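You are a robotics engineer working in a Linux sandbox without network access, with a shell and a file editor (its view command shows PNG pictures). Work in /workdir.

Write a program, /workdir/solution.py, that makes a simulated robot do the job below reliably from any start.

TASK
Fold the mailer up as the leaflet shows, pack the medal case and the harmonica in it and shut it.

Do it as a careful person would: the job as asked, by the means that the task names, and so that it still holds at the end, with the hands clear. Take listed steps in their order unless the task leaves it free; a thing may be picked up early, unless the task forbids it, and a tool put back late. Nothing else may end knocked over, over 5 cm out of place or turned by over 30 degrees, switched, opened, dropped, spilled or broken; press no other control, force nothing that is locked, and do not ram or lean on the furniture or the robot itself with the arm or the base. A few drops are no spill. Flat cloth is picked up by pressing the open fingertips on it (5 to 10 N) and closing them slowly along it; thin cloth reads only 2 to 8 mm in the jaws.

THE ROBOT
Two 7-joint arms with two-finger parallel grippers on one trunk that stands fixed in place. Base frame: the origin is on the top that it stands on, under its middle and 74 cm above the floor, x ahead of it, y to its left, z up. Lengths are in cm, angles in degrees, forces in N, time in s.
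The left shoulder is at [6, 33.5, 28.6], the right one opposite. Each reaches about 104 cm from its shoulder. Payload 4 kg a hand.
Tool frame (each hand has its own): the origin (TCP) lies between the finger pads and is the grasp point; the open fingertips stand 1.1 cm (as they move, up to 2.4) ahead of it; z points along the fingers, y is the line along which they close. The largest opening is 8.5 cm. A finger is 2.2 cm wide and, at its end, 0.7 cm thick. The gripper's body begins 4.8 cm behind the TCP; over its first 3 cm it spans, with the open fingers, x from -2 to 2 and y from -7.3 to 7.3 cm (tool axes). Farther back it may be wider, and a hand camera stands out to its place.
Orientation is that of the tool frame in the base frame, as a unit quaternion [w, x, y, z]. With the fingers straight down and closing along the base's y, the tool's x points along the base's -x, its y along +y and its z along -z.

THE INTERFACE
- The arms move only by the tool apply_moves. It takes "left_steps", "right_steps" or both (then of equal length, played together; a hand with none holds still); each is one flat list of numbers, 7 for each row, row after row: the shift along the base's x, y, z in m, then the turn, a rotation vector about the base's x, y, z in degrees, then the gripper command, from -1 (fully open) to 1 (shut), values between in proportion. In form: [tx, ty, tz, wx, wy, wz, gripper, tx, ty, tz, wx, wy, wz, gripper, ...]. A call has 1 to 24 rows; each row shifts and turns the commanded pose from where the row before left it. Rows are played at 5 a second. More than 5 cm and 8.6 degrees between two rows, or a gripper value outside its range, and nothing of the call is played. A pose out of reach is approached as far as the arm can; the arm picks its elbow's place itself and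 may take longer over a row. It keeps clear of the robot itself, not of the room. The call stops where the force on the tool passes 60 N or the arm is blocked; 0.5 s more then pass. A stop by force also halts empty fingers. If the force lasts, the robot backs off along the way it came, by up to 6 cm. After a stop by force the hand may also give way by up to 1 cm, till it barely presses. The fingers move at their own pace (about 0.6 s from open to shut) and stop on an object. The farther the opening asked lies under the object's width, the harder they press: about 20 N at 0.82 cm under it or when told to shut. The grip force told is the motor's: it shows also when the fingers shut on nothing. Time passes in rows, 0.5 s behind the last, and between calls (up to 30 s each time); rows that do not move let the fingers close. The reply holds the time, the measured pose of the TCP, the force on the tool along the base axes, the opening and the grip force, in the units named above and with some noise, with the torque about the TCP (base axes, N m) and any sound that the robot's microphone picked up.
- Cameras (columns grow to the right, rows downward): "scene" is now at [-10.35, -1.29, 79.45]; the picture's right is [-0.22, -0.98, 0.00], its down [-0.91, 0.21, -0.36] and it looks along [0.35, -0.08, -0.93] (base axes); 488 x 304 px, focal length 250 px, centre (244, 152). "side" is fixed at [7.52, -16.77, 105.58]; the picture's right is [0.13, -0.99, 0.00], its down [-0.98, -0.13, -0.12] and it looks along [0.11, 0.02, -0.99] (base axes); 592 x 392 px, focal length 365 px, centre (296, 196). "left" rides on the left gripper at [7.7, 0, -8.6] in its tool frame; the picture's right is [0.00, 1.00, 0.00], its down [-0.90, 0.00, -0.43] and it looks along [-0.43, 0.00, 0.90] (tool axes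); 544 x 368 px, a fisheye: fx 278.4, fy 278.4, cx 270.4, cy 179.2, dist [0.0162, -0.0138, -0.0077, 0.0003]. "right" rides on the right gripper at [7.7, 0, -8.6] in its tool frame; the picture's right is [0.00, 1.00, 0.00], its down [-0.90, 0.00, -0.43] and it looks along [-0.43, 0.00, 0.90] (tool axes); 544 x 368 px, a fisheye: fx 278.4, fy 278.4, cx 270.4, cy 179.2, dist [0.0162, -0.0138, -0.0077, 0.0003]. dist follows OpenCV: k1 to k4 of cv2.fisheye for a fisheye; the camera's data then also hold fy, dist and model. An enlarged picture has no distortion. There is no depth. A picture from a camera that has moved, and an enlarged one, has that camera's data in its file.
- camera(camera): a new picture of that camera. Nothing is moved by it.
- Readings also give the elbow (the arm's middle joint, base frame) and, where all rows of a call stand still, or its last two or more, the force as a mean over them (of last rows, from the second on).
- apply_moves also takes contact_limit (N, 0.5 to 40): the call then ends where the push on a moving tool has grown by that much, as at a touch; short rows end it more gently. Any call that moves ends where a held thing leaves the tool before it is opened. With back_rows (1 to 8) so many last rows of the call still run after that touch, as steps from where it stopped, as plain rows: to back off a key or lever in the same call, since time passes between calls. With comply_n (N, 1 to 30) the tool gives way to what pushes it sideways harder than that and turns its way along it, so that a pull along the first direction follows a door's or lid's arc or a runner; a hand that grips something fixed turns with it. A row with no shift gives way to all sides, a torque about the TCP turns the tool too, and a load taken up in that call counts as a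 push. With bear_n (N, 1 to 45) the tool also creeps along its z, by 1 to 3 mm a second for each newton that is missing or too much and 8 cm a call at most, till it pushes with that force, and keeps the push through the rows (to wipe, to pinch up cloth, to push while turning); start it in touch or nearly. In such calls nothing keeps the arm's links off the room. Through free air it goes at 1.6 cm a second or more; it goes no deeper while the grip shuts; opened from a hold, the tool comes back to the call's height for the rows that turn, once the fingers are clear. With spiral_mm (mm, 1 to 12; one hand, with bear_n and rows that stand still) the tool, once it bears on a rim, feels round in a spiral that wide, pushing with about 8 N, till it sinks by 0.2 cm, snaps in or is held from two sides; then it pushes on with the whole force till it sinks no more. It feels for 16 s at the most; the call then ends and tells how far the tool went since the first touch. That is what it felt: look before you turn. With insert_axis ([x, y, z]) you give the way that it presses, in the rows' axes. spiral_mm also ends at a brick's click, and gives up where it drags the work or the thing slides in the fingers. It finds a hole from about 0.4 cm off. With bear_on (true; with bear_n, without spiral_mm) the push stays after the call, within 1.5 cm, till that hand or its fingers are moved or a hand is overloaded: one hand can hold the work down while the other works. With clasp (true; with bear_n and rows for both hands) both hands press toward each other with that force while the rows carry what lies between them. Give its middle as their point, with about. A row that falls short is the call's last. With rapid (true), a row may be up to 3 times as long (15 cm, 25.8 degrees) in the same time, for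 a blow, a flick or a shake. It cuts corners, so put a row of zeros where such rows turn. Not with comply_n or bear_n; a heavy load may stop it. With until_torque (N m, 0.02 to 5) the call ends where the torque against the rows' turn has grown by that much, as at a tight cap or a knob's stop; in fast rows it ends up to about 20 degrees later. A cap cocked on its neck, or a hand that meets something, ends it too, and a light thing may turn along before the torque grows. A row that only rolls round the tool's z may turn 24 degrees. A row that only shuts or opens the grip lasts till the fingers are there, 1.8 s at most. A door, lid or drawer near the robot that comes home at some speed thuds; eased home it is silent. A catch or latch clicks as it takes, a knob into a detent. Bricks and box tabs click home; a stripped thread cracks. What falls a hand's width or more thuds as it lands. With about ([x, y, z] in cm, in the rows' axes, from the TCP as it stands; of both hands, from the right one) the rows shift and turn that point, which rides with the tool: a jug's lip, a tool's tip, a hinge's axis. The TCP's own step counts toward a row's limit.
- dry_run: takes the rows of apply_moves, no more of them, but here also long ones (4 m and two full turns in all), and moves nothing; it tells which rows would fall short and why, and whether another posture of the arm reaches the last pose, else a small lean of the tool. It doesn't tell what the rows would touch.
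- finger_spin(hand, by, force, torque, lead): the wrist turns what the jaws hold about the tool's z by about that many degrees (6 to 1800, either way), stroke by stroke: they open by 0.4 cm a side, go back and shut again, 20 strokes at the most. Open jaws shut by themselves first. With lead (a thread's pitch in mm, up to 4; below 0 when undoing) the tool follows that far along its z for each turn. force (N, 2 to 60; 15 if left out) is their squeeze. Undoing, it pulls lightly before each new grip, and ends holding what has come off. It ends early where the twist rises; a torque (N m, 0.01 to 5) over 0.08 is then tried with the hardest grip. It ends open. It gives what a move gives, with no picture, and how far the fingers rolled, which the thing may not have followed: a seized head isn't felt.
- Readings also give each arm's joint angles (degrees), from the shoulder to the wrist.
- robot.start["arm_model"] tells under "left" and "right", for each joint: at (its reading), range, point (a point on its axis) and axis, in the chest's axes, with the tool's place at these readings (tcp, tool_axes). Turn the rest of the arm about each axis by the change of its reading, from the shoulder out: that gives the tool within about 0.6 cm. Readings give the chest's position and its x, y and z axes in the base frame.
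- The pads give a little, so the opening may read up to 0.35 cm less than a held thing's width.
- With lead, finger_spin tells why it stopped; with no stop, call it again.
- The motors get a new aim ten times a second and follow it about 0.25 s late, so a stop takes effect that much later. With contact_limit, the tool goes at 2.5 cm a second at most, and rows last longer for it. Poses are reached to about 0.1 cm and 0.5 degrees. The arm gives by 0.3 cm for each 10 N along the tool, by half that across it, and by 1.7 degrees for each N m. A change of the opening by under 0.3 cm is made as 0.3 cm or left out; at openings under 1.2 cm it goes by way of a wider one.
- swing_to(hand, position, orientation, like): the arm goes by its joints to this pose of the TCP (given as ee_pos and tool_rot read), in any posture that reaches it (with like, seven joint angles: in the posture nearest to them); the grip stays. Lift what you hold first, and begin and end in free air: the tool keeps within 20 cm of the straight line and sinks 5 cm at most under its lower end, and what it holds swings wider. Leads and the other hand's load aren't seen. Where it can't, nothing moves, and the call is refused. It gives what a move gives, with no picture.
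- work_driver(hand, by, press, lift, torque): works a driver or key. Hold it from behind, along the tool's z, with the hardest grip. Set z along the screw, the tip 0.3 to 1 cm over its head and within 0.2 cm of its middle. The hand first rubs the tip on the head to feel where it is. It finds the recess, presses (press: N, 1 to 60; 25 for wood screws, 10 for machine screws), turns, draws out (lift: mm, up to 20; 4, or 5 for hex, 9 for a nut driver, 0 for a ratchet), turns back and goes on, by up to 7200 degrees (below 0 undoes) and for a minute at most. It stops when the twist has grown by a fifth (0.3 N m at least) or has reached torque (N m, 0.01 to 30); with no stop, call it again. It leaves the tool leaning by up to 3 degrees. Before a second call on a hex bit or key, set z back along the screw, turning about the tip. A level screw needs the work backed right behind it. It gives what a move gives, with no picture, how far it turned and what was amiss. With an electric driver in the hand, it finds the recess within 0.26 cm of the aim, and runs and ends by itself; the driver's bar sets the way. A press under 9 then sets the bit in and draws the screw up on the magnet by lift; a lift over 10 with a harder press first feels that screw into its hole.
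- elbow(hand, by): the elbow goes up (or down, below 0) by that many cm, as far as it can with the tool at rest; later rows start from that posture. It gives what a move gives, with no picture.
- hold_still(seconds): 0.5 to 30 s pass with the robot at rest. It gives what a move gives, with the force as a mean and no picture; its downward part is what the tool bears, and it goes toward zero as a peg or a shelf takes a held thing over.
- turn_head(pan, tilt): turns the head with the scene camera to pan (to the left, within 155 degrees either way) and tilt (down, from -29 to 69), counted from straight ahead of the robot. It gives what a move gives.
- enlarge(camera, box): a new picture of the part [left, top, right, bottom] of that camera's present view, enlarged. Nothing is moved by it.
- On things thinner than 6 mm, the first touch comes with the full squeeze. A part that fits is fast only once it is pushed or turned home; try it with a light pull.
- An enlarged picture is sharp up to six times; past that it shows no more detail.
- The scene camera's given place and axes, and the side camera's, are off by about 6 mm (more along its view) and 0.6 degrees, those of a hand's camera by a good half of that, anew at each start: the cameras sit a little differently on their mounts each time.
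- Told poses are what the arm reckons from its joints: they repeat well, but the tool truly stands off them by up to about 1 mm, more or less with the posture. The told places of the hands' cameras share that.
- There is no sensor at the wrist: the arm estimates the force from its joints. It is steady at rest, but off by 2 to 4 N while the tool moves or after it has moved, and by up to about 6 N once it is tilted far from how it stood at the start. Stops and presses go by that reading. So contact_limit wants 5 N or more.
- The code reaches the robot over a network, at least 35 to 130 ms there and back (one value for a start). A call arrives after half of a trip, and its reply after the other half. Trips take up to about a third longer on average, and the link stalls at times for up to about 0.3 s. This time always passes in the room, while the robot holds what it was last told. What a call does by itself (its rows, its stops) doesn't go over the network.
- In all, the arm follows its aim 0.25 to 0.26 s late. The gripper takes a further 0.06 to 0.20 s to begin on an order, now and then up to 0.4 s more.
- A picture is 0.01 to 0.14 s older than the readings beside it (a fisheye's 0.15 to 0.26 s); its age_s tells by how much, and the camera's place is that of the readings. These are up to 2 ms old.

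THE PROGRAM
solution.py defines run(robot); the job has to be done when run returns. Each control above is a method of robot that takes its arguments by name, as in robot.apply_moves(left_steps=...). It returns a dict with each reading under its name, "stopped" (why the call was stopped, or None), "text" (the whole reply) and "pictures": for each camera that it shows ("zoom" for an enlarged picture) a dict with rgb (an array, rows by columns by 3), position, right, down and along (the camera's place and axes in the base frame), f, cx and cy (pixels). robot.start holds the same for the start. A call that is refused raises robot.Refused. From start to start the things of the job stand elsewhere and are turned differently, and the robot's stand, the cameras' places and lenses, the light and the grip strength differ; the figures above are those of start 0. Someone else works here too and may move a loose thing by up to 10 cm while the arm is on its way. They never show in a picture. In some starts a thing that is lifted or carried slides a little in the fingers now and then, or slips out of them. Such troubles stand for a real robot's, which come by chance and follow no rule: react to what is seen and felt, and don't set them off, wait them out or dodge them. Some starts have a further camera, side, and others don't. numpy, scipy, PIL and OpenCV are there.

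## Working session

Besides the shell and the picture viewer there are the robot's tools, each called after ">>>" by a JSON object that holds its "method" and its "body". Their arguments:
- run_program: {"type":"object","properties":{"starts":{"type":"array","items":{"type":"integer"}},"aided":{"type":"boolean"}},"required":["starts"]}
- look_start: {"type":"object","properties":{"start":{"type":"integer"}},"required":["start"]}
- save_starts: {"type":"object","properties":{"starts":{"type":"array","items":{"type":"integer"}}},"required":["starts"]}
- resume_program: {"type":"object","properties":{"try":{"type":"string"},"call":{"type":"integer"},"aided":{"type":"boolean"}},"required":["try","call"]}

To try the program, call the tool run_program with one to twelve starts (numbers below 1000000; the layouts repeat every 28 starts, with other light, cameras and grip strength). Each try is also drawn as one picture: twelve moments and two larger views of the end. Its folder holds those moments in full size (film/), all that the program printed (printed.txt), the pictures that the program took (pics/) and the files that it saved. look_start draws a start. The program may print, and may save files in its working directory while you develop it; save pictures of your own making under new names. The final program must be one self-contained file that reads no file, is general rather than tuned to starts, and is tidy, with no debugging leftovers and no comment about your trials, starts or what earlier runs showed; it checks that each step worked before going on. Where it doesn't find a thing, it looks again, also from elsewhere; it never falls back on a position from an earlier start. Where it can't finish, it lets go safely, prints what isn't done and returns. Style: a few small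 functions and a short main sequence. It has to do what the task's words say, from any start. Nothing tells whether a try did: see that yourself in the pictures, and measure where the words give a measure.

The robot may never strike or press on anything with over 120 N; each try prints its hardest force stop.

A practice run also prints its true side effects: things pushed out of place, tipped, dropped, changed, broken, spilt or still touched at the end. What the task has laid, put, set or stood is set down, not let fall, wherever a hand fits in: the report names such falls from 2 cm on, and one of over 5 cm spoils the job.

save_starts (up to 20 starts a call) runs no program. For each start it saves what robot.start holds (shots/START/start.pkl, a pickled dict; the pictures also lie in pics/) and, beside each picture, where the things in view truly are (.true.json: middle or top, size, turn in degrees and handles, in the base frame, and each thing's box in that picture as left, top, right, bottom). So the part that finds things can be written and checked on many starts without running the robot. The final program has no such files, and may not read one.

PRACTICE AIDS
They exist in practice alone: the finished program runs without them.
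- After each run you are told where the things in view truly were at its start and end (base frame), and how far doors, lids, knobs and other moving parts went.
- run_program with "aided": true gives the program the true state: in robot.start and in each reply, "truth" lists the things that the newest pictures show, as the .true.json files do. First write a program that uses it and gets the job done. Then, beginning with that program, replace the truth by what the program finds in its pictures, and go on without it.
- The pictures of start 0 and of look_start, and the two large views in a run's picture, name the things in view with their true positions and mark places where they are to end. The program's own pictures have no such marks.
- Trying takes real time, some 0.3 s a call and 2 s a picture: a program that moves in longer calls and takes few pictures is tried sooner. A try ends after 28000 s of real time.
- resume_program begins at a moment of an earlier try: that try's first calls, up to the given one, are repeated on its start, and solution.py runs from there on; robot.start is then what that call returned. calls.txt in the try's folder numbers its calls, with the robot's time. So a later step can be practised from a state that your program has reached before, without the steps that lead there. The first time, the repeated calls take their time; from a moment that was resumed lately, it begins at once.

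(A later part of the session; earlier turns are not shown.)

```bash
cd /workdir; cat dev/main.py dev/fin.py dev/r.py
```

```text
def clear_arms(arms):
    arms.move({hand: [arms.pose(hand, (40 - arms.pose(hand)[0][2]) * UP)] for hand in SIDE})
    for hand in SIDE:
        arms.swing_aside(hand)


def drag_to(arms, eye, x, y):
    for _ in tries("the blank cannot be brought before the robot", 10):
        box, lid_up = eye.box(), "back" in eye.mailer
        shift, hand = vec(x - box.x, y - box.y), "right" if box.y > 0 and not lid_up else "left"
        if abs(shift[0]) < 1 and abs(shift[1]) < 2:
            return
        shift *= min(1.25, (10 if lid_up else 18) / np.linalg.norm(shift))
        way = blend(box, Frame(box.x + shift[0], box.y + shift[1], box.yaw), 5)
        drag(arms, hand, drag_poses(hand, way, lid_up))
        eye.expect({"x": way[3].x, "y": way[3].y})
        arms.rest(hand)


def hold_down(arms, eye, hand, take, release):
    """Have the hand hold the mailer, and take it anew if it had been moved in the meantime."""
    for _ in tries("the mailer cannot be held down"):
        before = eye.box()
        take(arms, hand, before)
        box = eye.box()
        if box.near(before, 1.5, 6):
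            return box
        release(arms, hand, before)


def stand_lid_up(arms, eye):
    """Where the lid lies on the table, it is lifted by stages, each of which gives room to draw the blank off the post."""
    drag_to(arms, eye, min(arms.room - 32.5, 1), -6)
    box = hold_down(arms, eye, "left", hold_lid, let_go)
    for _ in tries("the tuck cannot be lifted"):
        prise_tuck(arms, box)
        if eye.angle("tuck", 0, 50) > 7:
            break
    let_go(arms, "left", box)
    for _ in tries("the lid cannot be lifted", 4):
        box = hold_down(arms, eye, "left", hold_flap, let_go)
        lift_lid(arms, box, eye.mailer.get("back", 0))
        eye.mailer.update(back=45, lid=3, tuck=19)
        back = eye.angle("back", 0, 80)
        let_go(arms, "left", box)
        if back > 48:
            return drag_to(arms, eye, min(arms.room - 8, 25), 3)
        drag_to(arms, eye, min(arms.room - 33 + back / 3, 11), -7)


def bring_by_front_wall(arms, eye, work):
    """Lift the front wall, and by it as a handle turn the blank to the work place, its lid away from the robot."""
    for _ in tries("the blank cannot be taken by its front wall"):
        f = own_side(hold_down(arms, eye, "left", hold_middle, let_go))
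        lift_front_wall(arms, f)
        let_go(arms, "left", f, 5 * (abs(f.yaw) < 90))
        eye.mailer.update(front=88)
        if eye.angle("front", 0, 100) > 70:
            stations = [own_side(eye.box())] + [Frame(max(work.x + 0.5, 20), 5.65, 90, f.side)] * (abs(f.yaw) > 90)
            f = Frame(work.x, work.y, work.yaw, f.side)
            carry(arms, "right", handle_pose, *stations, f)
        let_go_of_front_wall(arms, f)
        eye.mailer.update(front=45)
        if eye.box(f, {"front": (0, 80)}).near(work, 2, 6) and eye.mailer["front"] > 25:
            return


def raise_walls(arms, eye):
    box = hold_down(arms, eye, "right", hold_flap, let_go)
    for _ in tries("the front wall does not stay up"):
        crease_front_wall(arms, box)
        eye.mailer.update(front=85)
        if eye.angle("front", 30) > 80:
            break
    for _ in tries("the back wall does not stay up"):
        if 0 < eye.mailer.get("back", 0) < 40:
            raise Trouble("the lid has sunk back too far to be taken again")
        crease_back_wall(arms, eye.box(), eye.mailer.get("back", 0))
        eye.mailer.update({"back": 88, "lid": 5, **{f"{side} {end} ear": -8 for side in SIDE for end in ("front", "back")}})
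        if eye.angle("back", 0) > 80:
            break
    let_go(arms, "right", box)


def build_side(arms, eye, hand):
    for end, name in (1, "back"), (-1, "front"):
        for _ in tries(f"the {hand} {name} ear is not folded in"):
            fold_ear(arms, hand, eye.box(), end)
            if eye.angle(f"{hand} {name} ear") > 80:
                break
    for _ in tries(f"the {hand} side cannot be lifted"):
        prise_inner_wall(arms, hand, eye.box())
        if eye.angle(f"{hand} inner", 0, 60) > 11:
            break
    box, arms.heard = eye.box(), ""
    if hand == "left":
        box = box.beyond(0, (arms.pose("right")[0] - side_grip(box)[0]) @ spin(box.yaw)[:, 1])
    raise_side(arms, hand, box)
    for attempt in tries(f"the {hand} side's tabs do not click home", 4):
        if roll_inner_wall(arms, hand, box, CATCH_WAY if attempt else STRADDLE_WAY):
            seat_tabs(arms, hand, box)
        if arms.heard.count("click") > 1:
            break
    eye.mailer.update({f"{hand} {name}": 90 for name in ("outer", "top", "inner")})
    arms.rest(hand)


def build_sides(arms, eye, x):
    hold_down(arms, eye, "left", hold_floor, leave)
    build_side(arms, eye, "right")
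    leave(arms, "left", eye.box())
    keep_lid_back(arms, "right", hold_wall(arms, eye, Frame(x, -3, -15)))
    build_side(arms, eye, "left")
    arms.lift("right", 0.6)
    carry(arms, "right", side_grip, eye.box(), Frame(x, 0, 0))
    let_go_of_wall(arms, "right", Frame(x, 0, 0))
    eye.box(Frame(x, 0, 0))


def hold_wall(arms, eye, target):
    """The right hand takes the box by its finished wall, slides it to the target and holds it down there."""
    box = hold_down(arms, eye, "right", take_wall, let_go_of_wall)
    carry(arms, "right", side_grip, box, target)
    arms.press("right", 30)
    return eye.box(target)


def fold_wing(arms, hand, box, lid):
    for _ in tries(f"the {hand} wing is not folded"):
        hem_wing(arms, hand, box, lid)
        if 0.35 < arms.opening(hand) < 1.2:
            return
        let_go_of_wing(arms, hand, box, lid)


def close_box(arms, eye, middle):
    box = hold_wall(arms, eye, middle)
    lid = eye.mailer["back"] + eye.mailer["lid"]
    fold_wing(arms, "left", box, lid)
    eye.mailer["left wing"] = 170
    pinch_anew(arms, "left", box, lid, 4.9)
    let_go_of_wall(arms, "right", box)
    fold_wing(arms, "right", box, lid)
    pinch_anew(arms, "left", box, lid, 6.3)
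    let_go_of_wing(arms, "right", box, lid)
    eye.mailer.update({"right wing": 100})
    shut_lid(arms, eye, box, lid)
    eye.mailer.update({"left wing": 92, "right wing": 92, "lid": 90, "tuck": 90})
    for _ in tries("the lid does not stay shut"):
        press_lid(arms, box)
        if eye.lid_is_down(box):
            return
        arms.reach("right", box.pose(-3.8, 0, 15, 0), 22)


def do_job(arms, eye):
    clear_arms(arms)
    turned = abs(eye.survey().yaw) > 90
    if arms.room < 24:
        raise Trouble("the table ends too near the robot to bear the flat blank")
    for item in SIZE:
        packing_grip(arms, eye, item, turned)
    if turned:
        drag_to(arms, eye, min(20, arms.room - 8), 0)
    else:
        eye.calibrate()
        stand_lid_up(arms, eye)
    eye.calibrate()
    x = min(21.5, arms.room - 7)
    bring_by_front_wall(arms, eye, Frame(x, 3, 15))
    raise_walls(arms, eye)
    build_sides(arms, eye, x)
    for item in SIZE:
        put_in(arms, eye, item)
    close_box(arms, eye, Frame(x, 0, 0))


def let_go_safely(arms):
    for hand in SIDE:
        if arms.laden(hand):
            arms.go(hand, raised(arms.pose(hand), -arms.pose(hand)[0][2]), step=0.5, contact_limit=8)
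        tip, rot, gap = arms.pose(hand, gap=min(arms.opening(hand) + 2, OPEN))
        arms.insist(hand, *[(tip, rot, gap)] * 3, go_on=False)
        arms.go(hand, (tip - 12 * rot[:, 2], rot, gap), step=0.5, contact_limit=15)


def run(robot):
    arms = Arms(robot)
    try:
        do_job(arms, Eye(arms))
    except (Trouble, robot.Refused) as trouble:
        print(f"The mailer is not packed and shut: {trouble}.")
        let_go_safely(arms)

NAMES={'front':'front wall','back':'back wall','lid':'lid','tuck':'tuck flap'}
for _s in SIDE:
    for _a,_b in(('front ear','front ear'),('back ear','back ear'),('outer wall','outer'),('wall top','top'),('inner wall','inner'),('lid wing','wing')): NAMES[_s+' '+_b]=_s+' '+_a
import time
class DevEye(Eye):
    def picture(s,camera,bounds=None):
        p=super().picture(camera,bounds); a=s.arms
        pickle.dump(dict(n=a.n,tag=[f.name for f in traceback.extract_stack()[-5:-1]],T=dict(a.T),seen=list(a.seen),pics={camera:p},mailer=dict(s.mailer),now={k:v for k,v in a.now.items() if k not in('pictures','truth')}),REC); REC.flush()
        return p
    def box(s,guess=None,creases=None):
        a=s.arms; n=a.n; b=super().box(guess,creases); who=[f.name for f in traceback.extract_stack()[:-1] if f.name not in('angle','box','g')][-1]
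        if 'mailer' in a.T:
            t=a.box(); names=[k for k in('front','back','lid') if k in s.mailer and k not in(creases or{}) and abs(s.mailer[k]-a.T.get('mailer '+NAMES[k],{}).get('now',0))>3.5]+list(creases or{})
            errs={k:(s.mailer[k],a.T.get('mailer '+NAMES[k],{}).get('now',np.nan)) for k in names}
            bad=np.hypot(b.x-t.x,b.y-t.y)>.27 or abs(wrap(b.yaw-t.yaw))>1.2
            if VERBOSE or who=='drag_to' or creases or bad and s.errors['scene'].any() or a.n-n>1:
                log(f"#{a.n} t{a.now['t']:.0f} EYE{'!' if bad and s.errors['scene'].any() else ''} {who} x{a.n-n} ({b.x:.1f},{b.y:.1f},{b.yaw:.1f}) err({b.x-t.x:.2f},{b.y-t.y:.2f},{wrap(b.yaw-t.yaw):.1f})",*[f'{k}={v:.0f}/{w:.0f}' for k,(v,w) in errs.items()])
        else: log(f"#{a.n} t{a.now['t']:.0f} EYE {who} x{a.n-n} ({b.x:.1f},{b.y:.1f},{b.yaw:.1f})",*[f'{k}={s.mailer[k]:.0f}' for k in creases or()])
        return b
    def told(s,what,name):
        a=s.arms; p=s.places.get(name); t=a.T.get(name)
        log(f"#{a.n} t{a.now['t']:.0f} {what} {name[:4]} ({p.x:.1f},{p.y:.1f},{p.yaw:.0f})",*[f"err({p.x-t['centre'][0]:.2f},{p.y-t['centre'][1]:.2f},{wrap(2*(p.yaw-t['yaw']))/2:.1f}) z{t['centre'][2]} tilt{t['tilt']}"] if t else [])
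    def find(s,name,pictures=None):
        r=super().find(name,pictures); s.told('FIND',name); return r
    def sees(s,name,camera,*a):
        r=super().sees(name,camera,*a); s.told(f'SEES {camera} {r}',name); return r
    def survey(s):
        r=super().survey(); log('room',s.arms.room,'stands',len(s.stands)); return r
    def calibrate(s):
        r=super().calibrate(); t=s.arms.box() if 'mailer' in s.arms.T else r
        log(f'CAL err({r.x-t.x:.2f},{r.y-t.y:.2f},{wrap(r.yaw-t.yaw):.1f})',{k:np.round(v,2).tolist() for k,v in s.errors.items()}); return r
STATE=open('state.pkl','wb'); RESUME=None; VERBOSE=False; SNAP=False; STOP=None
def traced(f):
    def g(*a,**k):
        arms=a[0] if isinstance(a[0],Arms) else None
        r=f(*a,**k)
        if arms: arms.state(f.__name__)
        if STOP==f.__name__: raise Trouble('STOP')
        return r
    return g
def _state(s,tag):
    if 'mailer' in s.T: Dev.snap(s,tag)
    else: log(f"#{s.n} t{s.now['t']:.0f}",tag)
class Run(Dev):
    quiet=True; strict=False
    state=_state; eye=None
    def call(s,name,**k):
        e=s.eye
        if e:
            if not getattr(s,'static',0) and hasattr(e,'bare'): s.static=1; pickle.dump(('static',dict(wide=e.wide,map=e.map.__dict__,bare=e.bare)),STATE)
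            pickle.dump((s.n,dict(mailer=dict(e.mailer),errors={k:v.copy() for k,v in e.errors.items()},places={k:(p.x,p.y,p.yaw) for k,p in e.places.items()},stands=e.stands,room=s.room,gap=dict(s.gap),sent=dict(s.sent),T=dict(s.T))),STATE); STATE.flush()
        return super().call(name,**k)
    def can_reach(s,hand,pose):
        ok=super().can_reach(hand,pose)
        if not ok: log('  ! dry',hand,pose[0],s.heard[s.heard.rfind('would fall'):][:110])
        return ok
    def snap(s,tag='',cam='scene'):
        if SNAP: Dev.snap(s,tag,cam)
    def best_route(s,hand,pose,height):
        key=(hand,*pose[0])
        if getattr(s,'key',0)==key and np.linalg.norm(s.pose(hand)[0]-pose[0])>1.2 and s.n-s.keyn<7 and s.now['stopped']: log('  ! reach again',hand,[f.name for f in traceback.extract_stack()[-5:-2]])
        s.key,s.keyn=key,s.n
        return super().best_route(hand,pose,height)
for _n in 'clear_arms drag_to stand_lid_up bring_by_front_wall raise_walls build_side build_sides put_in close_box packing_grip fold_wing hold_wall shut_lid'.split(): globals()[_n]=traced(globals()[_n])
def tries(failure,count=3):
    for i in range(count):
        if i>('put aside' in failure) and 'brought before' not in failure and 'not seen' not in failure: log('  ! RETRY',failure)
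        yield i
    raise Trouble(failure)
def run(robot):
    arms=Run(robot); eye=arms.eye=DevEye(arms)
    if RESUME:
        S={}; f=open(f'/workdir/runs/{RESUME[0]}/state.pkl','rb')
        while f.peek(1): k,v=pickle.load(f); S[k]=v
        d=S[min(RESUME[1],max(k for k in S if k!='static'))]; eye.mailer,eye.errors,eye.stands,arms.room,arms.gap,arms.sent=[d[k] for k in('mailer','errors','stands','room','gap','sent')]
        arms.T={**d['T'],**arms.T}; eye.places={k:Frame(*v) for k,v in d['places'].items()}; arms.n=RESUME[1]; eye.expect({})
        eye.wide,eye.bare=S['static']['wide'],S['static']['bare']; eye.map=Plan.__new__(Plan); eye.map.__dict__=S['static']['map']
    try:
        do_job(arms,eye); log('DONE',arms.now['t'],'cpu',time.process_time())
    except (Trouble,robot.Refused) as e: log('Trouble:',str(e)[:200],[f.name for f in traceback.extract_tb(e.__traceback__)])
    except Exception: log('Trouble EXC',traceback.format_exc()[-900:])
```

```bash
cd /workdir; cat dev/see.py dev/eye.py
```

```text
AXES = "right", "down", "along"


def project(picture, points):
    """The columns and rows of these points in a plain or a fisheye picture."""
    x, y, z = ((points - picture["position"]) @ picture[axis] for axis in AXES)
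    aslant = np.hypot(x, y) + 1e-9
    angle = np.minimum(np.arctan2(aslant, z), 1.5)
    if picture.get("model") == "fisheye":
        spread = angle * np.polyval([*picture["dist"][::-1], 1], angle ** 2) / aslant
    else:
        spread = np.tan(angle) / aslant
    columns = picture["cx"] - 0.5 + picture["f"] * spread * x
    rows = picture["cy"] - 0.5 + picture.get("fy", picture["f"]) * spread * y
    return columns.astype(np.float32), rows.astype(np.float32)


def shadow(camera, points):
    """Where the camera sees these points against the table."""
    return camera[:2] + (points[:, :2] - camera[:2]) / np.maximum(1 - points[:, 2:] / camera[2], 0.3)


def ramp(value, low, high):
    return np.clip((value - low) / (high - low), 0, 1).astype(np.float32)


class Plan:
    """A picture redrawn as it falls on the table's plane, with its colours told against the table's own."""

    def __init__(self, picture, xs, ys, cell):
        self.camera, self.corner, self.cell = picture["position"], vec(xs[0], ys[0]), cell
        self.x, self.y = np.meshgrid(np.arange(*xs, cell), np.arange(*ys, cell), indexing="ij")
        points = np.dstack([self.x, self.y, 0 * self.x])
        rgb = cv2.remap(picture["rgb"], *project(picture, points), cv2.INTER_LINEAR)
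        rays = (points - self.camera) / np.linalg.norm(points - self.camera, axis=2, keepdims=True)
        self.hidden = np.zeros(self.x.shape, bool)
        for *middle, radius in picture["robot"]:
            way = middle - self.camera
            if way @ way > (radius + 3.5) ** 2:
                self.hidden |= rays @ way > np.sqrt(way @ way - (radius + 0.6) ** 2)
        self.seen = rgb.any(axis=2) & ~self.hidden
        r, g, b = np.log(rgb + 4.0).transpose(2, 0, 1)
        self.grain = self.blur(abs(g - self.blur(g, 2.5)), 2.5)
        tone, lit = np.dstack([r - g, b - g, g]), self.seen & (g > 4) & (self.x < 36)
        lit[0, 0] = True
        smooth = tone[lit & (self.grain <= np.median(self.grain[lit]))]
        table = np.percentile(smooth, 15, axis=0, method="lower")
        for _ in range(3):
            table = np.percentile(smooth[abs(smooth[:, 1] - table[1]) < 0.04], 50, axis=0, method="lower")
        tone[(rgb[..., 0] > 250) & (table[2] > np.log(215))] = table
        self.red, self.blue, self.light = (tone - table).transpose(2, 0, 1)

    def blur(self, values, width):
        return cv2.blur(values * 1.0, [int(width / self.cell) | 1] * 2)

    def tidy(self, values, how, width=1.0):
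        return cv2.morphologyEx(values, how, np.ones([int(width / self.cell) | 1] * 2))

    def table(self):
        """The smooth stretches of the table's colour that reach to the robot's foot."""
        plain = self.seen & (self.grain < 0.035) & (np.hypot(self.blur(self.red, 1.5), self.blur(self.blue, 1.5)) < 0.035)
        parts, _ = ndimage.label(self.tidy(plain * 1.0, cv2.MORPH_OPEN, 2))
        return (parts > 0) & np.isin(parts, parts[(abs(self.x - 7) < 11) & (abs(self.y) < 40)])

    def card(self):
        """The votes for blue faces and for cut edges, which show as thin lines; what the faces enclose counts as hidden."""
        blueness = self.blue - self.red
        amount, sure = np.exp(self.light) * (np.exp(self.blue) - np.exp(self.red)), blueness > 0.6
        share = ramp(amount * self.blur(sure, 1) / (self.blur(amount * sure, 1) + 1e-6), 0.1, 0.9)
        lines, solid = self.tidy(blueness, cv2.MORPH_BLACKHAT), self.tidy(sure * 1.0, cv2.MORPH_CLOSE) > 0
        self.seen &= solid | ~ndimage.binary_fill_holes(solid | self.hidden)
        faces = self.votes(np.maximum(share, self.blur(sure, 1) > 0.99))
        return np.dstack([faces, self.seen * (2 * ramp(lines, 0.1, 0.5) - 0.2)]).astype(np.float32)

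    def item(self, name, by_edges):
        """The votes for the case's dark red or the harmonica's wood and metal; or, as metal may mirror the table, for what lies between edges."""
        reddish, warm = ramp(self.red, 0.08, 0.3), ramp(self.blue, -0.03, -0.15)
        if by_edges:
            slope = np.hypot(*np.gradient(self.blur(self.light, 0.3), self.cell))
            clear = self.blur((self.blue - self.red > 0.5) | ~self.seen, 1) == 0
            share = self.tidy(ramp(slope, 0.4, 0.8) * clear, cv2.MORPH_CLOSE, SIZE[name][1] + 0.7)
        elif name == "medal case":
            share = reddish * (1 - warm) * ramp(self.red, 0.85, 0.65)
        else:
            metal = np.maximum(ramp(self.blue, 0.03, 0.1), ramp(self.light, -0.9, -1.2)) * ramp(self.blue - self.red, 0.6, 0.4) * (1 - reddish)
            share = np.maximum(self.tidy(metal, cv2.MORPH_OPEN), reddish * warm * ramp(self.light, -0.2, -0.4))
        return self.votes(self.tidy(share, cv2.MORPH_CLOSE))[..., None] * (0.6 if by_edges else 1)

    def votes(self, share):
        """1 for, -1 against, and next to nothing where the place is hidden."""
        return np.where(self.seen, 2 * share - 1, -0.02).astype(np.float32)

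    def paint(self, shapes):
        """A mask of these convex shapes, where the camera sees them."""
        mask = np.zeros(self.x.shape, np.uint8)
        for corners in shapes:
            sixteenths = np.round(16 * (shadow(self.camera, corners) - self.corner)[:, ::-1] / self.cell).astype(np.int32)
            cv2.fillConvexPoly(mask, cv2.convexHull(sixteenths), 250, cv2.LINE_AA, 4)
        return cv2.erode(mask, None) / np.float32(250)


def frame_of(state):
    return Frame(state["x"], state["y"], wrap(state["yaw"]))


def mailer_mask(plan, state):
    """Where the mailer's blue faces should be seen, and where the cut edges of what stands up."""
    box, faces, rims = frame_of(state), [], []
    for name, (corners, normal) in folded(box, state).items():
        corners = box.at(0, 0) + (corners - box.at(0, 0)) * state["size"]
        half = normal * np.sign(normal @ (plan.camera - corners[0])) * CARD / 2
        faces.append(corners + half)
        if name in RIMS and abs(normal[2]) < 0.7 and state.get(name.split()[0] + " outer", 0) < 45 and state.get("lid", 0) < 45:
            rims += [np.vstack([corners[i:i + 2] + 1.3 * half, corners[i:i + 2] - 1.3 * half]) for i in RIMS[name]]
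    return np.dstack([plan.paint(faces), plan.paint(rims)])


def search(plan, votes, mask_of, state, yaws):
    """The best of all places in the plan at these turns, with its score."""
    best = -np.inf, state
    for yaw in yaws:
        mask = mask_of(plan, {**state, "yaw": yaw})
        left, top, width, height = cv2.boundingRect(mask.any(axis=2).astype(np.uint8))
        room = cv2.copyMakeBorder(votes, *[20] * 4, cv2.BORDER_CONSTANT, value=0)
        _, score, _, (column, row) = cv2.minMaxLoc(cv2.matchTemplate(room, mask[top:top + height, left:left + width], cv2.TM_CCORR))
        if score > best[0]:
            best = score, {**state, "x": state["x"] + (row - 20 - top) * plan.cell, "y": state["y"] + (column - 20 - left) * plan.cell, "yaw": yaw}
    return best


def climb(score, state, moves):
    """Try one change after the other, in ever smaller steps, while the score grows."""
    best = score(state)
    for size in (1, 0.5, 0.25, 0.12, 0.06):
        for _ in range(8):
            before = best
            for move, sign in itertools.product(moves, (1, -1)):
                trial = {**state, **{name: state[name] + sign * size * by for name, by in move.items()}}
                if (value := score(trial)) > best:
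                    best, state = value, trial
            if best == before:
                break
    return state


def window(camera, state, margin, creases=()):
    """The bounds in x and in y within which the camera sees the mailer, whatever the angles of these creases."""
    states = [state] + [{**state, name: angle} for name in creases for angle in np.linspace(*creases[name], 3)]
    spots = shadow(camera, np.vstack([corners for s in states for corners, _ in folded(frame_of(s), s).values()]))
    return np.column_stack([spots.min(axis=0) - margin, spots.max(axis=0) + margin])


def fit_mailer(picture, state, spread, creases=(), size=False):
    """The mailer's place, and each crease's angle within its range, that explain the picture best; and how well they do."""
    rough = Plan(picture, *window(picture["position"], state, 22), 0.5)
    for turns in np.arange(-spread, spread + 1, 3), (-3, -1.5, 0, 1.5, 3):
        _, state = search(rough, rough.card() * np.float32((1, 0)), mailer_mask, state, np.add(turns, state["yaw"]))
    plan = Plan(picture, *window(picture["position"], state, 4, creases), 0.1)
    votes, moves = plan.card(), [{"x": 0.6}, {"y": 0.6}, {"yaw": 2}] + [{"size": 0.01}] * size
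    tied = [{"x": 0.6, "front": -5.5, "back": 1.6}, {"back": 3, "lid": -4.2}]

    def score(trial):
        return np.vdot(votes, mailer_mask(plan, trial))

    for _ in range(2):
        state = climb(score, state, moves)
        for name in creases:
            state = max(({**state, name: angle} for angle in np.arange(*creases[name], 3)), key=score)
    state = climb(score, state, moves + [{name: 3} for name in creases] + [move for move in tied if {*move} <= {*creases, "x"}])
    mask = mailer_mask(plan, state)[..., 0] * plan.seen
    return state, np.vdot(votes[..., 0], mask) / (mask.sum() + 1)


def item_mask(plan, state):
    """The item's outline counts for it, and a band round it against it."""
    def block(margin):
        length, width, height = SIZE[state["name"]]
        corners = itertools.product((-length / 2 - margin, length / 2 + margin), (-width / 2 - margin, width / 2 + margin), (0.2, height - 0.2))
        return plan.paint([np.array([frame_of(state).at(u, v, z + state["z"]) for u, v, z in corners])])

    inside, band = block(-0.1), block(1.6) - block(-0.1)
    return (inside / (inside.sum() + 1) - band / (band.sum() + 1))[..., None] / 2


def fit_item(picture, state, by_edges):
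    """The item's place near this one, and a score that is 1 for a plain sight of it."""
    plan = Plan(picture, state["x"] + vec(-14, 14), state["y"] + vec(-14, 14), 0.12)
    votes = plan.item(state["name"], by_edges)

    def score(trial):
        return np.vdot(votes, item_mask(plan, trial))

    state = climb(score, state, [{"x": 1}, {"y": 1}, {"yaw": 8}])
    mask = item_mask(plan, state)
    return frame_of(state), 2 * min(np.vdot(votes, mask.clip(0, 1)), np.vdot(votes, mask.clip(-1, 0)))


def sightings(picture, name, xs, ys, count, z=0.0, by_edges=False):
    """The likeliest few places for the item within these bounds, each with its score."""
    rough, middle = Plan(picture, xs, ys, 0.4), {"name": name, "x": np.mean(xs), "y": np.mean(ys), "z": z}
    votes = rough.item(name, by_edges)
    for _ in range(count):
        _, state = search(rough, votes, item_mask, middle, range(0, 180, 10))
        votes[item_mask(rough, state) > 0] = -1
        yield fit_item(picture, state, by_edges)


def hiding(arms):
    """Balls over all of the robot that can stand in a camera's way."""
    bases = [ball for hand in SIDE for ball in chain(shoulder(hand) * (1, 1, 0), shoulder(hand), 4.7)]
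    return arms.balls("left") + arms.balls("right") + bases + chain((0, 0, 0), (0, 0, 11), 4.7) + chain((2.5, 0, 15), (-13, 0, 62), 3.1)


def camera_error(picture, seen, box):
    """How far the camera stands off its told place (in its own axes) and is turned, if the mailer seen so lies at box."""
    turn = wrap(box.yaw - seen["yaw"])
    place = box.at(0, 0) + spin(turn) @ (picture["position"] - frame_of(seen).at(0, 0)) / seen["size"]
    return vec(*[(place - picture["position"]) @ picture[axis] for axis in AXES], turn)


class Eye:
    """Keeps what the cameras have shown of the table, the mailer and the two items."""

    def __init__(self, arms):
        self.arms, self.places, self.stands = arms, {}, []
        self.errors = {camera: np.zeros(4) for camera in ("scene", *SIDE)}
        self.mailer = {"x": 15.0, "y": 0.0, "yaw": 0.0, "size": 1.0}

    def picture(self, camera, bounds=None):
        """A new picture, enlarged on these bounds if any, with the camera's error taken out as far as it is known."""
        if camera in SIDE:
            self.arms.wait(0.5)
        if bounds is None:
            picture = self.arms.call("camera", camera=camera)["pictures"][camera]
        else:
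            spots = np.column_stack(project(self.wide, np.array(list(itertools.product(*bounds, [0])))))
            box = np.clip([spots.min(axis=0), spots.max(axis=0)], 0, self.wide["rgb"].shape[1::-1]).astype(int)
            picture = self.arms.call("enlarge", camera=camera, box=box.ravel().tolist())["pictures"]["zoom"]
        *offset, turn = self.errors[camera]
        place = picture["position"] + sum(by * picture[axis] for by, axis in zip(offset, AXES))
        return {**picture, **{axis: spin(turn) @ picture[axis] for axis in AXES}, "position": place, "robot": hiding(self.arms)}

    def look_round(self, x=14):
        """Pictures by the head, and by each hand both ways from beside its arm's base."""
        pictures = [self.picture("scene")]
        for camera, hand in itertools.product((160, -20), SIDE):
            self.arms.glide(hand, aside(hand, camera, x))
            pictures.append(self.picture(hand))
        return pictures + [self.picture("scene")]

    def survey(self):
        self.arms.call("turn_head", pan=0, tilt=69)
        pictures = self.look_round()
        self.wide = pictures[0]
        self.mailer, _ = fit_mailer(self.wide, self.mailer, 180)
        plans = [Plan(picture, (-40, 70), (-80, 80), 0.5) for picture in pictures]
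        self.map, table = plans[0], np.any([plan.table() for plan in plans], axis=0)
        self.bare = ndimage.distance_transform_edt(table) * self.map.cell
        unknown = self.map.hidden & ~np.any([plan.seen for plan in plans], axis=0)
        free = table | unknown | (mailer_mask(self.map, self.mailer)[..., 0] > 0.5)
        self.arms.room, behind = (self.free_room(free, way) for way in (1, -1))
        crowded = (table & (self.map.x > self.arms.room + 5)).sum() * self.map.cell ** 2 > 50
        x = self.arms.room + 1 if crowded else behind - 1
        self.stands = [ball for z in range(2, 27, 3) for ball in chain((x, -70, z), (x, 50, z), 1, 41)]
        for name in SIZE:
            self.find(name, pictures)
        return self.box()

    def free_room(self, free, way):
        """The x up to which the table is free ahead (1) or behind (-1)."""
        lane, ahead = abs(self.map.y[0] + 12) < 28, way * (self.map.x - 8)
        blocked = ndimage.binary_opening(~free, np.ones((int(14 / self.map.cell), 1))) & (ahead > 0)
        return 8 + way * (np.median(np.where(blocked, ahead, np.inf).min(axis=0)[lane & blocked.any(axis=0)]) + 1)

    def is_bare(self, place, radius):
        return self.bare[tuple(((place.at(0, 0)[:2] - self.map.corner) / self.map.cell).astype(int))] > radius

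    def expect(self, state):
        self.mailer.update(state)
        self.arms.scenery = self.stands + mailer_balls(self.mailer)

    def box(self, guess=None, creases=None):
        """Look at the mailer, and measure the walls and the lid that stand and these creases, each within its range."""
        self.mailer.update({"x": guess.x, "y": guess.y, "yaw": guess.yaw} if guess else {})
        creases = {**{name: self.mailer[name] + vec(-9, 10) for name in ("front", "back", "lid") if name in self.mailer}, **(creases or {})}
        for attempt in tries("the mailer is not seen", 5):
            before, lost = frame_of(self.mailer), attempt == 2
            picture = self.picture("scene", None if lost else window(self.wide["position"], self.mailer, 4, creases))
            state, match = fit_mailer(picture, self.mailer, 180 if lost else 30, creases)
            if match > 0.45:
                self.expect(state)
                if frame_of(state).near(before, 2.5, 6):
                    return frame_of(state)

    def angle(self, crease, low=-15, high=120):
        self.box(creases={crease: (low, high)})
        return self.mailer[crease]

    def lid_is_down(self, box):
        """Seen from the side, as the head looks too steeply down to tell."""
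        self.arms.glide("left", raised(half_level(box), 12))
        state, _ = fit_mailer(self.picture("left"), self.mailer, 9, {"lid": (0, 96), "tuck": (30, 100)})
        self.arms.glide("left", aside("left"))
        return state["lid"] > 83

    def calibrate(self):
        """Each hand looks at the flat blank from two opposite rolls, whose errors cancel; that sets all cameras right."""
        for _ in tries("the mailer does not lie still"):
            before, views = self.box(), []
            for hand in SIDE:
                tip = vec(max(before.x, 20), np.clip(before.y, -10, 10), 18)
                for turn in (90 * SIDE[hand], -90 * SIDE[hand]):
                    self.arms.reach(hand, (tip, aim(bearing(hand, tip) + turn), 0), 18)
                    views.append((hand, self.picture(hand)))
                self.arms.rest(hand, 18)
            views.append(("scene", self.picture("scene", window(self.wide["position"], self.mailer, 4))))
            fits = [fit_mailer(picture, self.mailer, 6, size=True)[0] for _, picture in views]
            if frame_of(fits[-1]).near(before, 0.6, 1.5):
                break
        middles = [p["position"] + (frame_of(s).at(0, 0) - p["position"]) / s["size"] for (_, p), s in zip(views[:-1], fits)]
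        box = Frame(*np.mean(middles, axis=0)[:2], before.yaw + np.mean([wrap(s["yaw"] - before.yaw) for s in fits]))
        self.arms.room += box.x - before.x
        for camera in self.errors:
            self.errors[camera] += np.mean([camera_error(p, s, box) for (name, p), s in zip(views, fits) if name == camera], axis=0)
        return self.box(box)

    def find(self, name, pictures=None):
        """Search the whole table for the item, and again from other places and farther out if it is not seen."""
        for attempt in tries(f"the {name} is not seen"):
            pictures = pictures or self.look_round((14, 24, 2)[attempt])
            fits = [fit for p in pictures for fit in sightings(p, name, (-12, 38 + 4 * attempt), (-76, 76), 3)]
            self.places[name], match = max(fits, key=lambda fit: fit[1] - max(fit[0].x - 31, 0) / 25)
            if match > 0.28:
                return
            pictures = None

    def sees(self, name, camera, place, reach=16, z=0.0):
        """Whether that camera shows the item about that place; if so, its place is noted."""
        bounds = place.x + vec(-reach, reach), place.y + vec(-reach, reach)
        picture = self.picture(camera, bounds if camera == "scene" else None)
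        fits = [fit for by_edges in (False, True) for fit in sightings(picture, name, *bounds, 1, z, by_edges)]
        found, match = max(fits, key=lambda fit: fit[1])
        if match > 0.15:
            self.places[name] = found
        return match > 0.15
```

```bash
cd /workdir; cat dev/items.py dev/lid.py; cat dev/h.py; cat /tmp/f4.py
```

```text
GRIP_HEIGHT = {"medal case": 0.3, "harmonica": 0.6}
PACKING_GRIPS = {"medal case": [(0, 0, (lean, 0)) for lean in (12, 16, 8, 20)], "harmonica": [(0, 0, (lean, 0)) for lean in range(-12, 29, 4)]}
ANY_GRIP = list(itertools.product((0, -2.5, 2.5), (0, -12, 12), itertools.product(range(-48, 37, 4), (0, -10, 10, -20, 20))))
SQUEEZE = -1.3


def grip_pose(item, place, lean, spare=3.0, lift=0.0):
    """Across the item, with the camera toward the place's u and the hand leaning toward u and v."""
    gap = SIZE[item][1] + spare
    return place.pose(0, 0, GRIP_HEIGHT[item] + vec(1.1, gap / 2) @ abs(np.sin(np.radians(lean))) + lift, 0, *lean, gap)


def room_for(hand, pose, obstacles):
    """The hand's clearance there and a little higher; below 0 if the arm cannot take the pose."""
    if not easy(hand, *pose[:2]) or stretch(hand, *raised(pose, 15)[:2]) > 69 or abs(roll(hand, pose)) > 150:
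        return -1
    return min(clearance(hand, raised(pose, by), obstacles) for by in (0, 4))


def grips(item, place, ways, obstacles, least=1.6):
    """Hand, place turned the way that its camera is to look, and lean, of all grips that fit; the best first."""
    merits = {}
    for hand, turn, (along, skew, lean) in itertools.product(SIDE, (0, 180), ways):
        turned = place.beyond(along, 0, turn + skew)
        room = room_for(hand, grip_pose(item, turned, lean), obstacles[hand])
        if room > least:
            askew = abs(lean[0]) / 40 + abs(lean[1]) * SIZE[item][1] / 45 + abs(skew) / 12 + abs(along) / 5
            merits[hand, turned, lean] = min(room, 3) - askew - abs(place.y - 33 * SIDE[hand]) / 200
    return sorted(merits, key=merits.get, reverse=True)


def pick_up(arms, eye, item, hand, place, lean):
    """Whether the item has been lifted; it may lie elsewhere by now, or be missed."""
    before = eye.places[item]
    try:
        arms.reach(hand, grip_pose(item, place, lean, lift=4), 9)
    except Trouble:
        arms.dead_ends.append(corner(hand, grip_pose(item, place, lean)))
        return False
    if not eye.sees(item, hand, before):
        return False
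    found = eye.places[item]
    turn = wrap(2 * (found.yaw - before.yaw)) / 2
    place = Frame(*(found.at(0, 0) + spin(turn) @ (place.at(0, 0) - before.at(0, 0)))[:2], place.yaw + turn)
    roomy = room_for(hand, grip_pose(item, place, lean), arms.obstacles(hand)) >= 0
    if not found.near(before, 3.5 if roomy else 1.2) or abs(turn) > 20:
        return False
    arms.go(hand, *[grip_pose(item, place, lean, lift=z) for z in (4, 2.5)], step=2)
    if arms.go(hand, grip_pose(item, place, lean), step=0.5, contact_limit=12):
        arms.go(hand, *[grip_pose(item, place, lean, SQUEEZE)] * 4, step=0.3, go_on=True)
    arms.go(hand, arms.pose(hand, 3 * UP), step=1)
    return arms.laden(hand)


def set_down(arms, hand, item, place, lean, height=0.0, spare=1.6):
    arms.go(hand, grip_pose(item, place, lean, SQUEEZE, height + 2), step=1)
    arms.go(hand, grip_pose(item, place, lean, SQUEEZE, height - 0.1), step=0.3, contact_limit=7)
    arms.go(hand, *[arms.pose(hand, gap=SIZE[item][1] + spare)] * 4)


def in_the_way(place, turned, margin=0):
    """Whether the blank will sweep over the place; it needs more room where it has to be turned round."""
    ends = place.at(-4.5, 0), place.at(4.5, 0)
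    return any(-35 - margin < y < 32 + margin or turned and y > 0 and np.hypot(x - 22, y) < 39 + margin for x, y, _ in ends)


def within_reach(arms, item, choices):
    return (grip for grip in choices if arms.can_reach(grip[0], grip_pose(item, *grip[1:])))


def parking_plan(arms, eye, item, turned, obstacles):
    """A grip, and a bare spot out of the way where that grip can leave the item so that it is easy to pack later."""
    place, other = eye.places[item], next(eye.places[name] for name in SIZE if name != item)
    spots = [Frame(x, y, 0) for x in range(4, 29, 2) for y in range(-66, 67, 2)]
    spots = [p.beyond(0, 0, yaw) for p in spots if eye.is_bare(p, 6.5) and not p.near(other, 14) for yaw in range(0, 360, 30)]
    spots = sorted((p for p in spots if not in_the_way(p, turned, 2)), key=lambda p: np.hypot(p.x - 24, p.y) + abs(p.y - place.y) / 2)
    for hand, way, lean in within_reach(arms, item, grips(item, place, ANY_GRIP, obstacles, 0.7)):
        for spot in spots:
            pose = grip_pose(item, spot, lean)
            if room_for(hand, pose, obstacles[hand]) > 1.8 and grips(item, spot, PACKING_GRIPS[item], obstacles, 2)[2:] and arms.can_reach(hand, pose):
                return (hand, way, lean), spot
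    raise Trouble(f"there is no way to put the {item} aside")


def packing_grip(arms, eye, item, turned=False):
    """Put the item aside, if need be, till it lies out of the way and fit to be packed; the grip for that."""
    for _ in tries(f"the {item} is not put aside", 8):
        obstacles = {hand: arms.obstacles(hand) for hand in SIDE}
        if not in_the_way(eye.places[item], turned):
            for grip in within_reach(arms, item, grips(item, eye.places[item], PACKING_GRIPS[item], obstacles)):
                return grip
        (hand, way, lean), spot = parking_plan(arms, eye, item, turned, obstacles)
        if pick_up(arms, eye, item, hand, way, lean) and arms.reach(hand, grip_pose(item, spot, lean, SQUEEZE, 3), 4):
            set_down(arms, hand, item, spot, lean)
            arms.go(hand, grip_pose(item, spot, lean, lift=4), step=1)
            eye.places[item] = spot
        seen = eye.sees(item, hand, eye.places[item])
        arms.rest(hand, 9)
        if not seen:
            eye.find(item)


def packed_place(item, hand, box, lean):
    """Place, lean, height and spare opening: the case on the floor, and the harmonica across it, as no hand fits beside it."""
    if item == "medal case":
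        return box.beyond(0.3, 0, 180), (12, 0), CARD, 1.6
    return box.beyond(-1.9, 0, -90 * SIDE[hand]), lean, CARD + SIZE["medal case"][2], 0.9


def lower_into(arms, eye, item, hand, lean):
    """Carry the item over the box and see how it sits in the fingers; set it down, unless it is lost on the way."""
    for _ in tries("the box does not stand still"):
        box = eye.box()
        place, lean, height, spare = packed_place(item, hand, box, lean)
        front, above = by_the_front(box, grip_pose(item, place, lean, SQUEEZE), 0)
        beside = front[0] + (2, 20 * SIDE[hand], -4), *front[1:]
        carried = arms.reach(hand, unfolded(hand, beside, bearing(hand, beside[0])), 4) and arms.reach(hand, front, 10.6)
        if not carried or eye.box().near(box, 0.6, 3):
            break
    if arms.laden(hand) and arms.go(hand, above, step=2.5):
        if eye.sees(item, hand, place, 9, 7.3) and (seen := eye.places[item]).near(place, 3):
            place = Frame(2 * place.x - seen.x, 2 * place.y - seen.y, place.yaw)
        set_down(arms, hand, item, place, lean, height, spare)
        arms.snap('set down')
    leave(arms, hand, box, 0)
    return height


def put_in(arms, eye, item):
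    for _ in tries(f"the {item} is not packed", 8):
        hand, way, lean = packing_grip(arms, eye, item)
        height = 0
        if pick_up(arms, eye, item, hand, way, lean):
            height = lower_into(arms, eye, item, hand, lean)
        else:
            arms.rest(hand, 9)
        if not eye.sees(item, "scene", eye.box(), 12, height):
            eye.find(item)
        if eye.places[item].near(eye.box(), 6):
            return


def on_lid(deg, along, ahead=0.0):
    """u and z of a point so far up the lid, which stands at deg, and so far in front of it."""
    cos, sin = polar(1, deg)
    return HALF_U + along * cos - ahead * sin, WALL + 0.15 + along * sin + ahead * cos


def wing_pose(f, lid, v, front, rear=-2.0):
    """The hand level from the side, its camera below and its pads so far in front of the lid."""
    u, z = on_lid(lid, 7.6, (front + rear) / 2)
    (du, dz), (cos, sin) = polar(1, lid), polar(1, 6)
    inward, along = f.at(0, -1) - f.at(0, 0), f.at(du, 0, dz) - f.at(0, 0)
    camera, fingers = sin * inward - cos * along, cos * inward + sin * along
    return f.at(u, v, z), np.column_stack([camera, np.cross(fingers, camera), fingers]), front - rear


WING_WAY = [(17, -2), (12, -2), (11.8, 0.8), (10.7, 2.9), (8.9, 3.7), (7, 3.6), (6.1, 2.8), (4.9, 1.2, -1.2)]


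def half_level(f):
    return f.pose(3, 30, 20, 90, 0, 45)


def hem_pose(f, lid, v=6.3):
    return wing_pose(f, lid, v, 0.15, 0.15)


def hem_wing(arms, hand, box, lid):
    """Fold the wing right over and pinch it flat to the lid, so that it springs back only to a little past square."""
    f = box.of(hand)
    arms.swing_aside(hand)
    arms.glide(hand, half_level(f))
    arms.call("elbow", hand=hand, by=40)
    arms.glide(hand, raised(wing_pose(f, lid, 24, -2), 4))
    arms.go(hand, *[wing_pose(f, lid, *p) for p in WING_WAY], step=1)
    arms.insist(hand, *[hem_pose(f, lid, 4.9)] * 4)
    arms.wait(8)
    arms.snap('hem')


def pinch_anew(arms, hand, box, lid, v):
    """Shut on the hem so far from the lid's middle, and again if the springy wing has stopped the fingers early."""
    for _ in range(3):
        arms.insist(hand, *[wing_pose(box.of(hand), lid, v, 0.9, -0.6)] * 3, step=0.8)
        arms.insist(hand, *[hem_pose(box.of(hand), lid, v)] * 4)
        arms.snap('anew')
        if arms.now[hand + "_gripper_force"] > 14:
            return


def let_go_of_wing(arms, hand, box, lid, v=4.9):
    f = box.of(hand)
    arms.insist(hand, *[wing_pose(f, lid, v, 1.1, -2.2)] * 3)
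    arms.snap('opened')
    arms.insist(hand, wing_pose(f, lid, 14, 1.1, -2.2), step=1)
    arms.glide(hand, raised(wing_pose(f, lid, 24, 1.1, -2.2), 5), half_level(f), aside(hand))
    arms.snap('wing done')


def tuck_pose(box, lid, deg, r=3.6):
    """An upright finger's edge on the tuck, which is folded by deg."""
    u, z = on_lid(lid, LID + polar(r, deg)[0], polar(r, deg)[1])
    return box.pose(u - 1.25, 3, z, 0)


def steer(arms, box, *way):
    """The left hand sets the lid's angle by its hem and the right one the tuck's; whether the lid has followed."""
    hems = [hem_pose(box.of("left"), lid) for lid, *_ in way]
    arms.move({"left": hems, "right": [tuck_pose(box, *p) for p in way]}, step=0.5, go_on=True)
    arms.snap('steer')
    return abs(arms.pose("left")[0][2] - hems[-1][0][2]) < 0.65


def shut_lid(arms, eye, box, lid):
    """Lower the lid by its hem, fold the tuck and guide it in behind the front wall, and keep the lid down with a finger."""
    arms.insist("left", *[hem_pose(box.of("left"), a) for a in np.linspace(lid, 145, 12)], step=1)
    arms.snap('145')
    eye.expect({"lid": 55})
    arms.reach("right", raised(tuck_pose(box, 145, 0, 3), 3), 22)
    arms.go("right", *[tuck_pose(box, 145, a) for a in (0, 20, 40, 55, 70, 85, 95, 105, 119)], step=1, go_on=True)
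    arms.snap('tuck')
    for _ in tries("the tuck does not go in"):
        if steer(arms, box, (149, 120, 3), (153, 118, 3), (157, 109, 3)):
            break
        steer(arms, box, (138, 85), (138, 100), (138, 124), (145, 123))
    u, z = on_lid(157, 9, -0.15)
    arms.go("right", *[box.pose(*p, 0) for p in ((-8, 3, 9), (-8, 1, 13), (u - 1.1, 0, 13), (u - 1.1, 0, z + 0.9))], step=2, go_on=True)
    arms.snap('on top')
    let_go_of_wing(arms, "left", box, 157, 6.3)


def press_lid(arms, box):
    arms.go("right", box.pose(-3.8, 0, 6.2, 0), step=0.4)
    arms.wait(6)
    arms.go("right", box.pose(-3.8, 0, 12, 0), step=1)
    arms.rest("right")

import pickle,sys,traceback
PATHS=open('paths.pkl','wb')
def short(n): return ''.join(w[0] if w not in ('lid','left') else {'lid':'D','left':'L'}[w] for w in n.split()[1:]).upper()
LOG=open('log.txt','w'); REC=open('rec.pkl','wb')
def log(*a):
    print(*[np.round(x,1) if isinstance(x,(np.ndarray,float)) else x for x in a],file=LOG); LOG.flush()
class Dev(Arms):
    quiet=False; strict=True; last=[]
    def __init__(s,robot):
        super().__init__(robot); s.T={}; s.n=0; s.rec=[]; s.take(robot.start)
    def take(s,r):
        s.seen={t['name']:t for t in r.get('truth') or []} or getattr(s,'seen',{})
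        s.T.update(s.seen)
    def call(s,name,**k):
        s.n+=1; r=super().call(name,**k); s.take(r)
        if name in('apply_moves','swing_to','hold_still'):
            extra=[l for l in r['text'].split('\n') if l.strip() and not l.startswith(('t:','left_','right_','chest','head pan','stops so far')) and 'joints allow' not in l]
            hs=[h for h in SIDE if h+'_steps' in k or k.get('hand')==h]
            s.last=hs or s.last
            if (extra or not s.quiet or any(abs(s.swivel(h))>85 for h in hs)) and not(len(extra)==1 and 'held thing' in extra[0]): log(f"#{s.n} t={r['t']:.0f}",*[f"{h[0]}{np.round(s.pose(h,gap=r[h+'_finger_gap'])[0],1).tolist()} F{[round(x) for x in r[h+'_wrist_force']]} g{r[h+'_finger_gap']:.1f} j{','.join(str(round(x)) for x in r[h+'_joint angles'])} sw{s.swivel(h):.0f} e{','.join(str(round(x)) for x in r[h+'_elbow'])}" for h in hs],*[e.replace('out of reach, approached as far as the arm can','OOR').replace('the force on the tool changed by as much as was asked; the commanded pose now lies on the row','touch')[:120] for e in extra])
        return r
    def move(s,paths,**k):
        for h,ps in paths.items():
            m=min(stretch(h,p[0],p[1]) for p in ps)
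            if m<25: log('  ! stretch',h,m)
        pickle.dump((s.n,paths,{h:s.pose(h) for h in SIDE},getattr(s,'st',{}),k,[f.name for f in traceback.extract_stack()[-7:-1]]),PATHS); PATHS.flush()
        ok=super().move(paths,**k)
        if not ok and s.strict and 'held thing' not in str(s.now['stopped']) and 'contact_limit' not in k: s.snap('ABORT'); raise SystemExit
        return ok
    def keep(s,tag,**k):
        r=s.call('enlarge' if 'box' in k else 'camera',**k)
        s.rec.append(dict(n=s.n,tag=tag,T=dict(s.T),seen=list(s.seen),pics=r.get('pictures'),now={k:v for k,v in s.now.items() if k not in('pictures','truth')}))
        pickle.dump(s.rec[-1],REC); REC.flush(); return r
    def snap(s,tag='',cam='scene'):
        if not(s.rec and s.rec[-1]['n']==s.n): s.keep('snap '+tag,camera=cam)
        m=s.T.get('mailer'); st={short(n):round(t['now']) for n,t in sorted(s.T.items()) if 'now' in t and n.startswith('mailer')}
        st['box']=m and (*m['centre'][:2],wrap(m['yaw']+90),m['tilt'])
        for n in('medal case','harmonica'):
            if n in s.T: st[n[:4]]=(*s.T[n]['centre'],s.T[n]['yaw'],s.T[n]['tilt'])
        old=getattr(s,'st',{}); s.st=st
        log(f"#{s.n} t{s.now['t']:.0f}",tag,' '.join(f'{k}={v}'.replace(' ','') for k,v in st.items() if old.get(k,0)!=v),*[f"{h[0]}F{[round(x) for x in s.now[h+'_wrist_force']]}g{s.now[h+'_finger_gap']:.1f}".replace(' ','') for h in s.last if max(map(abs,s.now[h+'_wrist_force']))>3 or s.now[h+'_gripper_force']>5 and s.now[h+'_finger_gap']>.1])
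    def swivel(s,h):
        p,R=s.tcp(h); e=p-30.95*R[:,2]-shoulder(h); e/=np.linalg.norm(e); up=UP-e*e[2]; up/=np.linalg.norm(up); d=vec(*s.now[h+'_elbow'])-shoulder(h)
        return SIDE[h]*np.degrees(np.arctan2(d@np.cross(up,e),d@up))
    def box(s):
        m=s.T['mailer']; return Frame(*m['centre'][:2],wrap(m['yaw']+90))
exec(open('/workdir/dev/vt.py').read())
import glob,os,pickle
ds=[d for d in sorted(glob.glob('/workdir/runs/1[012]*')) if os.path.exists(d+'/rec.pkl') and int(os.path.basename(d)[:3])>=108][int(sys.argv[1])::2]
done=set()
for d in ds:
    f=open(d+'/rec.pkl','rb'); R=[]
    try:
        while f.peek(1):
            r=pickle.load(f)
            if 'mailer' in r and 'look_round' in r['tag']: R.append(r)
    except Exception: pass
    for i in range(0,len(R)-5,6):
        G=R[i:i+6]; out=[]; t0=time.process_time()
        for name in SIZE:
            if name not in G[-1]['T']: continue
            t=G[-1]['T'][name]['centre']
            if t[2]>1.15: continue
            fits=[f for r in G for f in sightings(pic(r),name,(-12,38),(-76,76),3)]
            key=lambda fit: fit[1]-max(fit[0].x-31,0)/25
            good=[key(f) for f in fits if np.hypot(f[0].x-t[0],f[0].y-t[1])<3]; bad=max((f for f in fits if np.hypot(f[0].x-t[0],f[0].y-t[1])>=5),key=key)
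            g=max(good+[-9])
            if g-key(bad)<.25 or g<.4: out.append(f'{name[:4]} {g:.2f} vs {key(bad):.2f}@({bad[0].x:.0f},{bad[0].y:.0f})')
        print(os.path.basename(d),int(d.split('start')[1])%28,i,f'{time.process_time()-t0:.0f}s',*out,flush=True)
```

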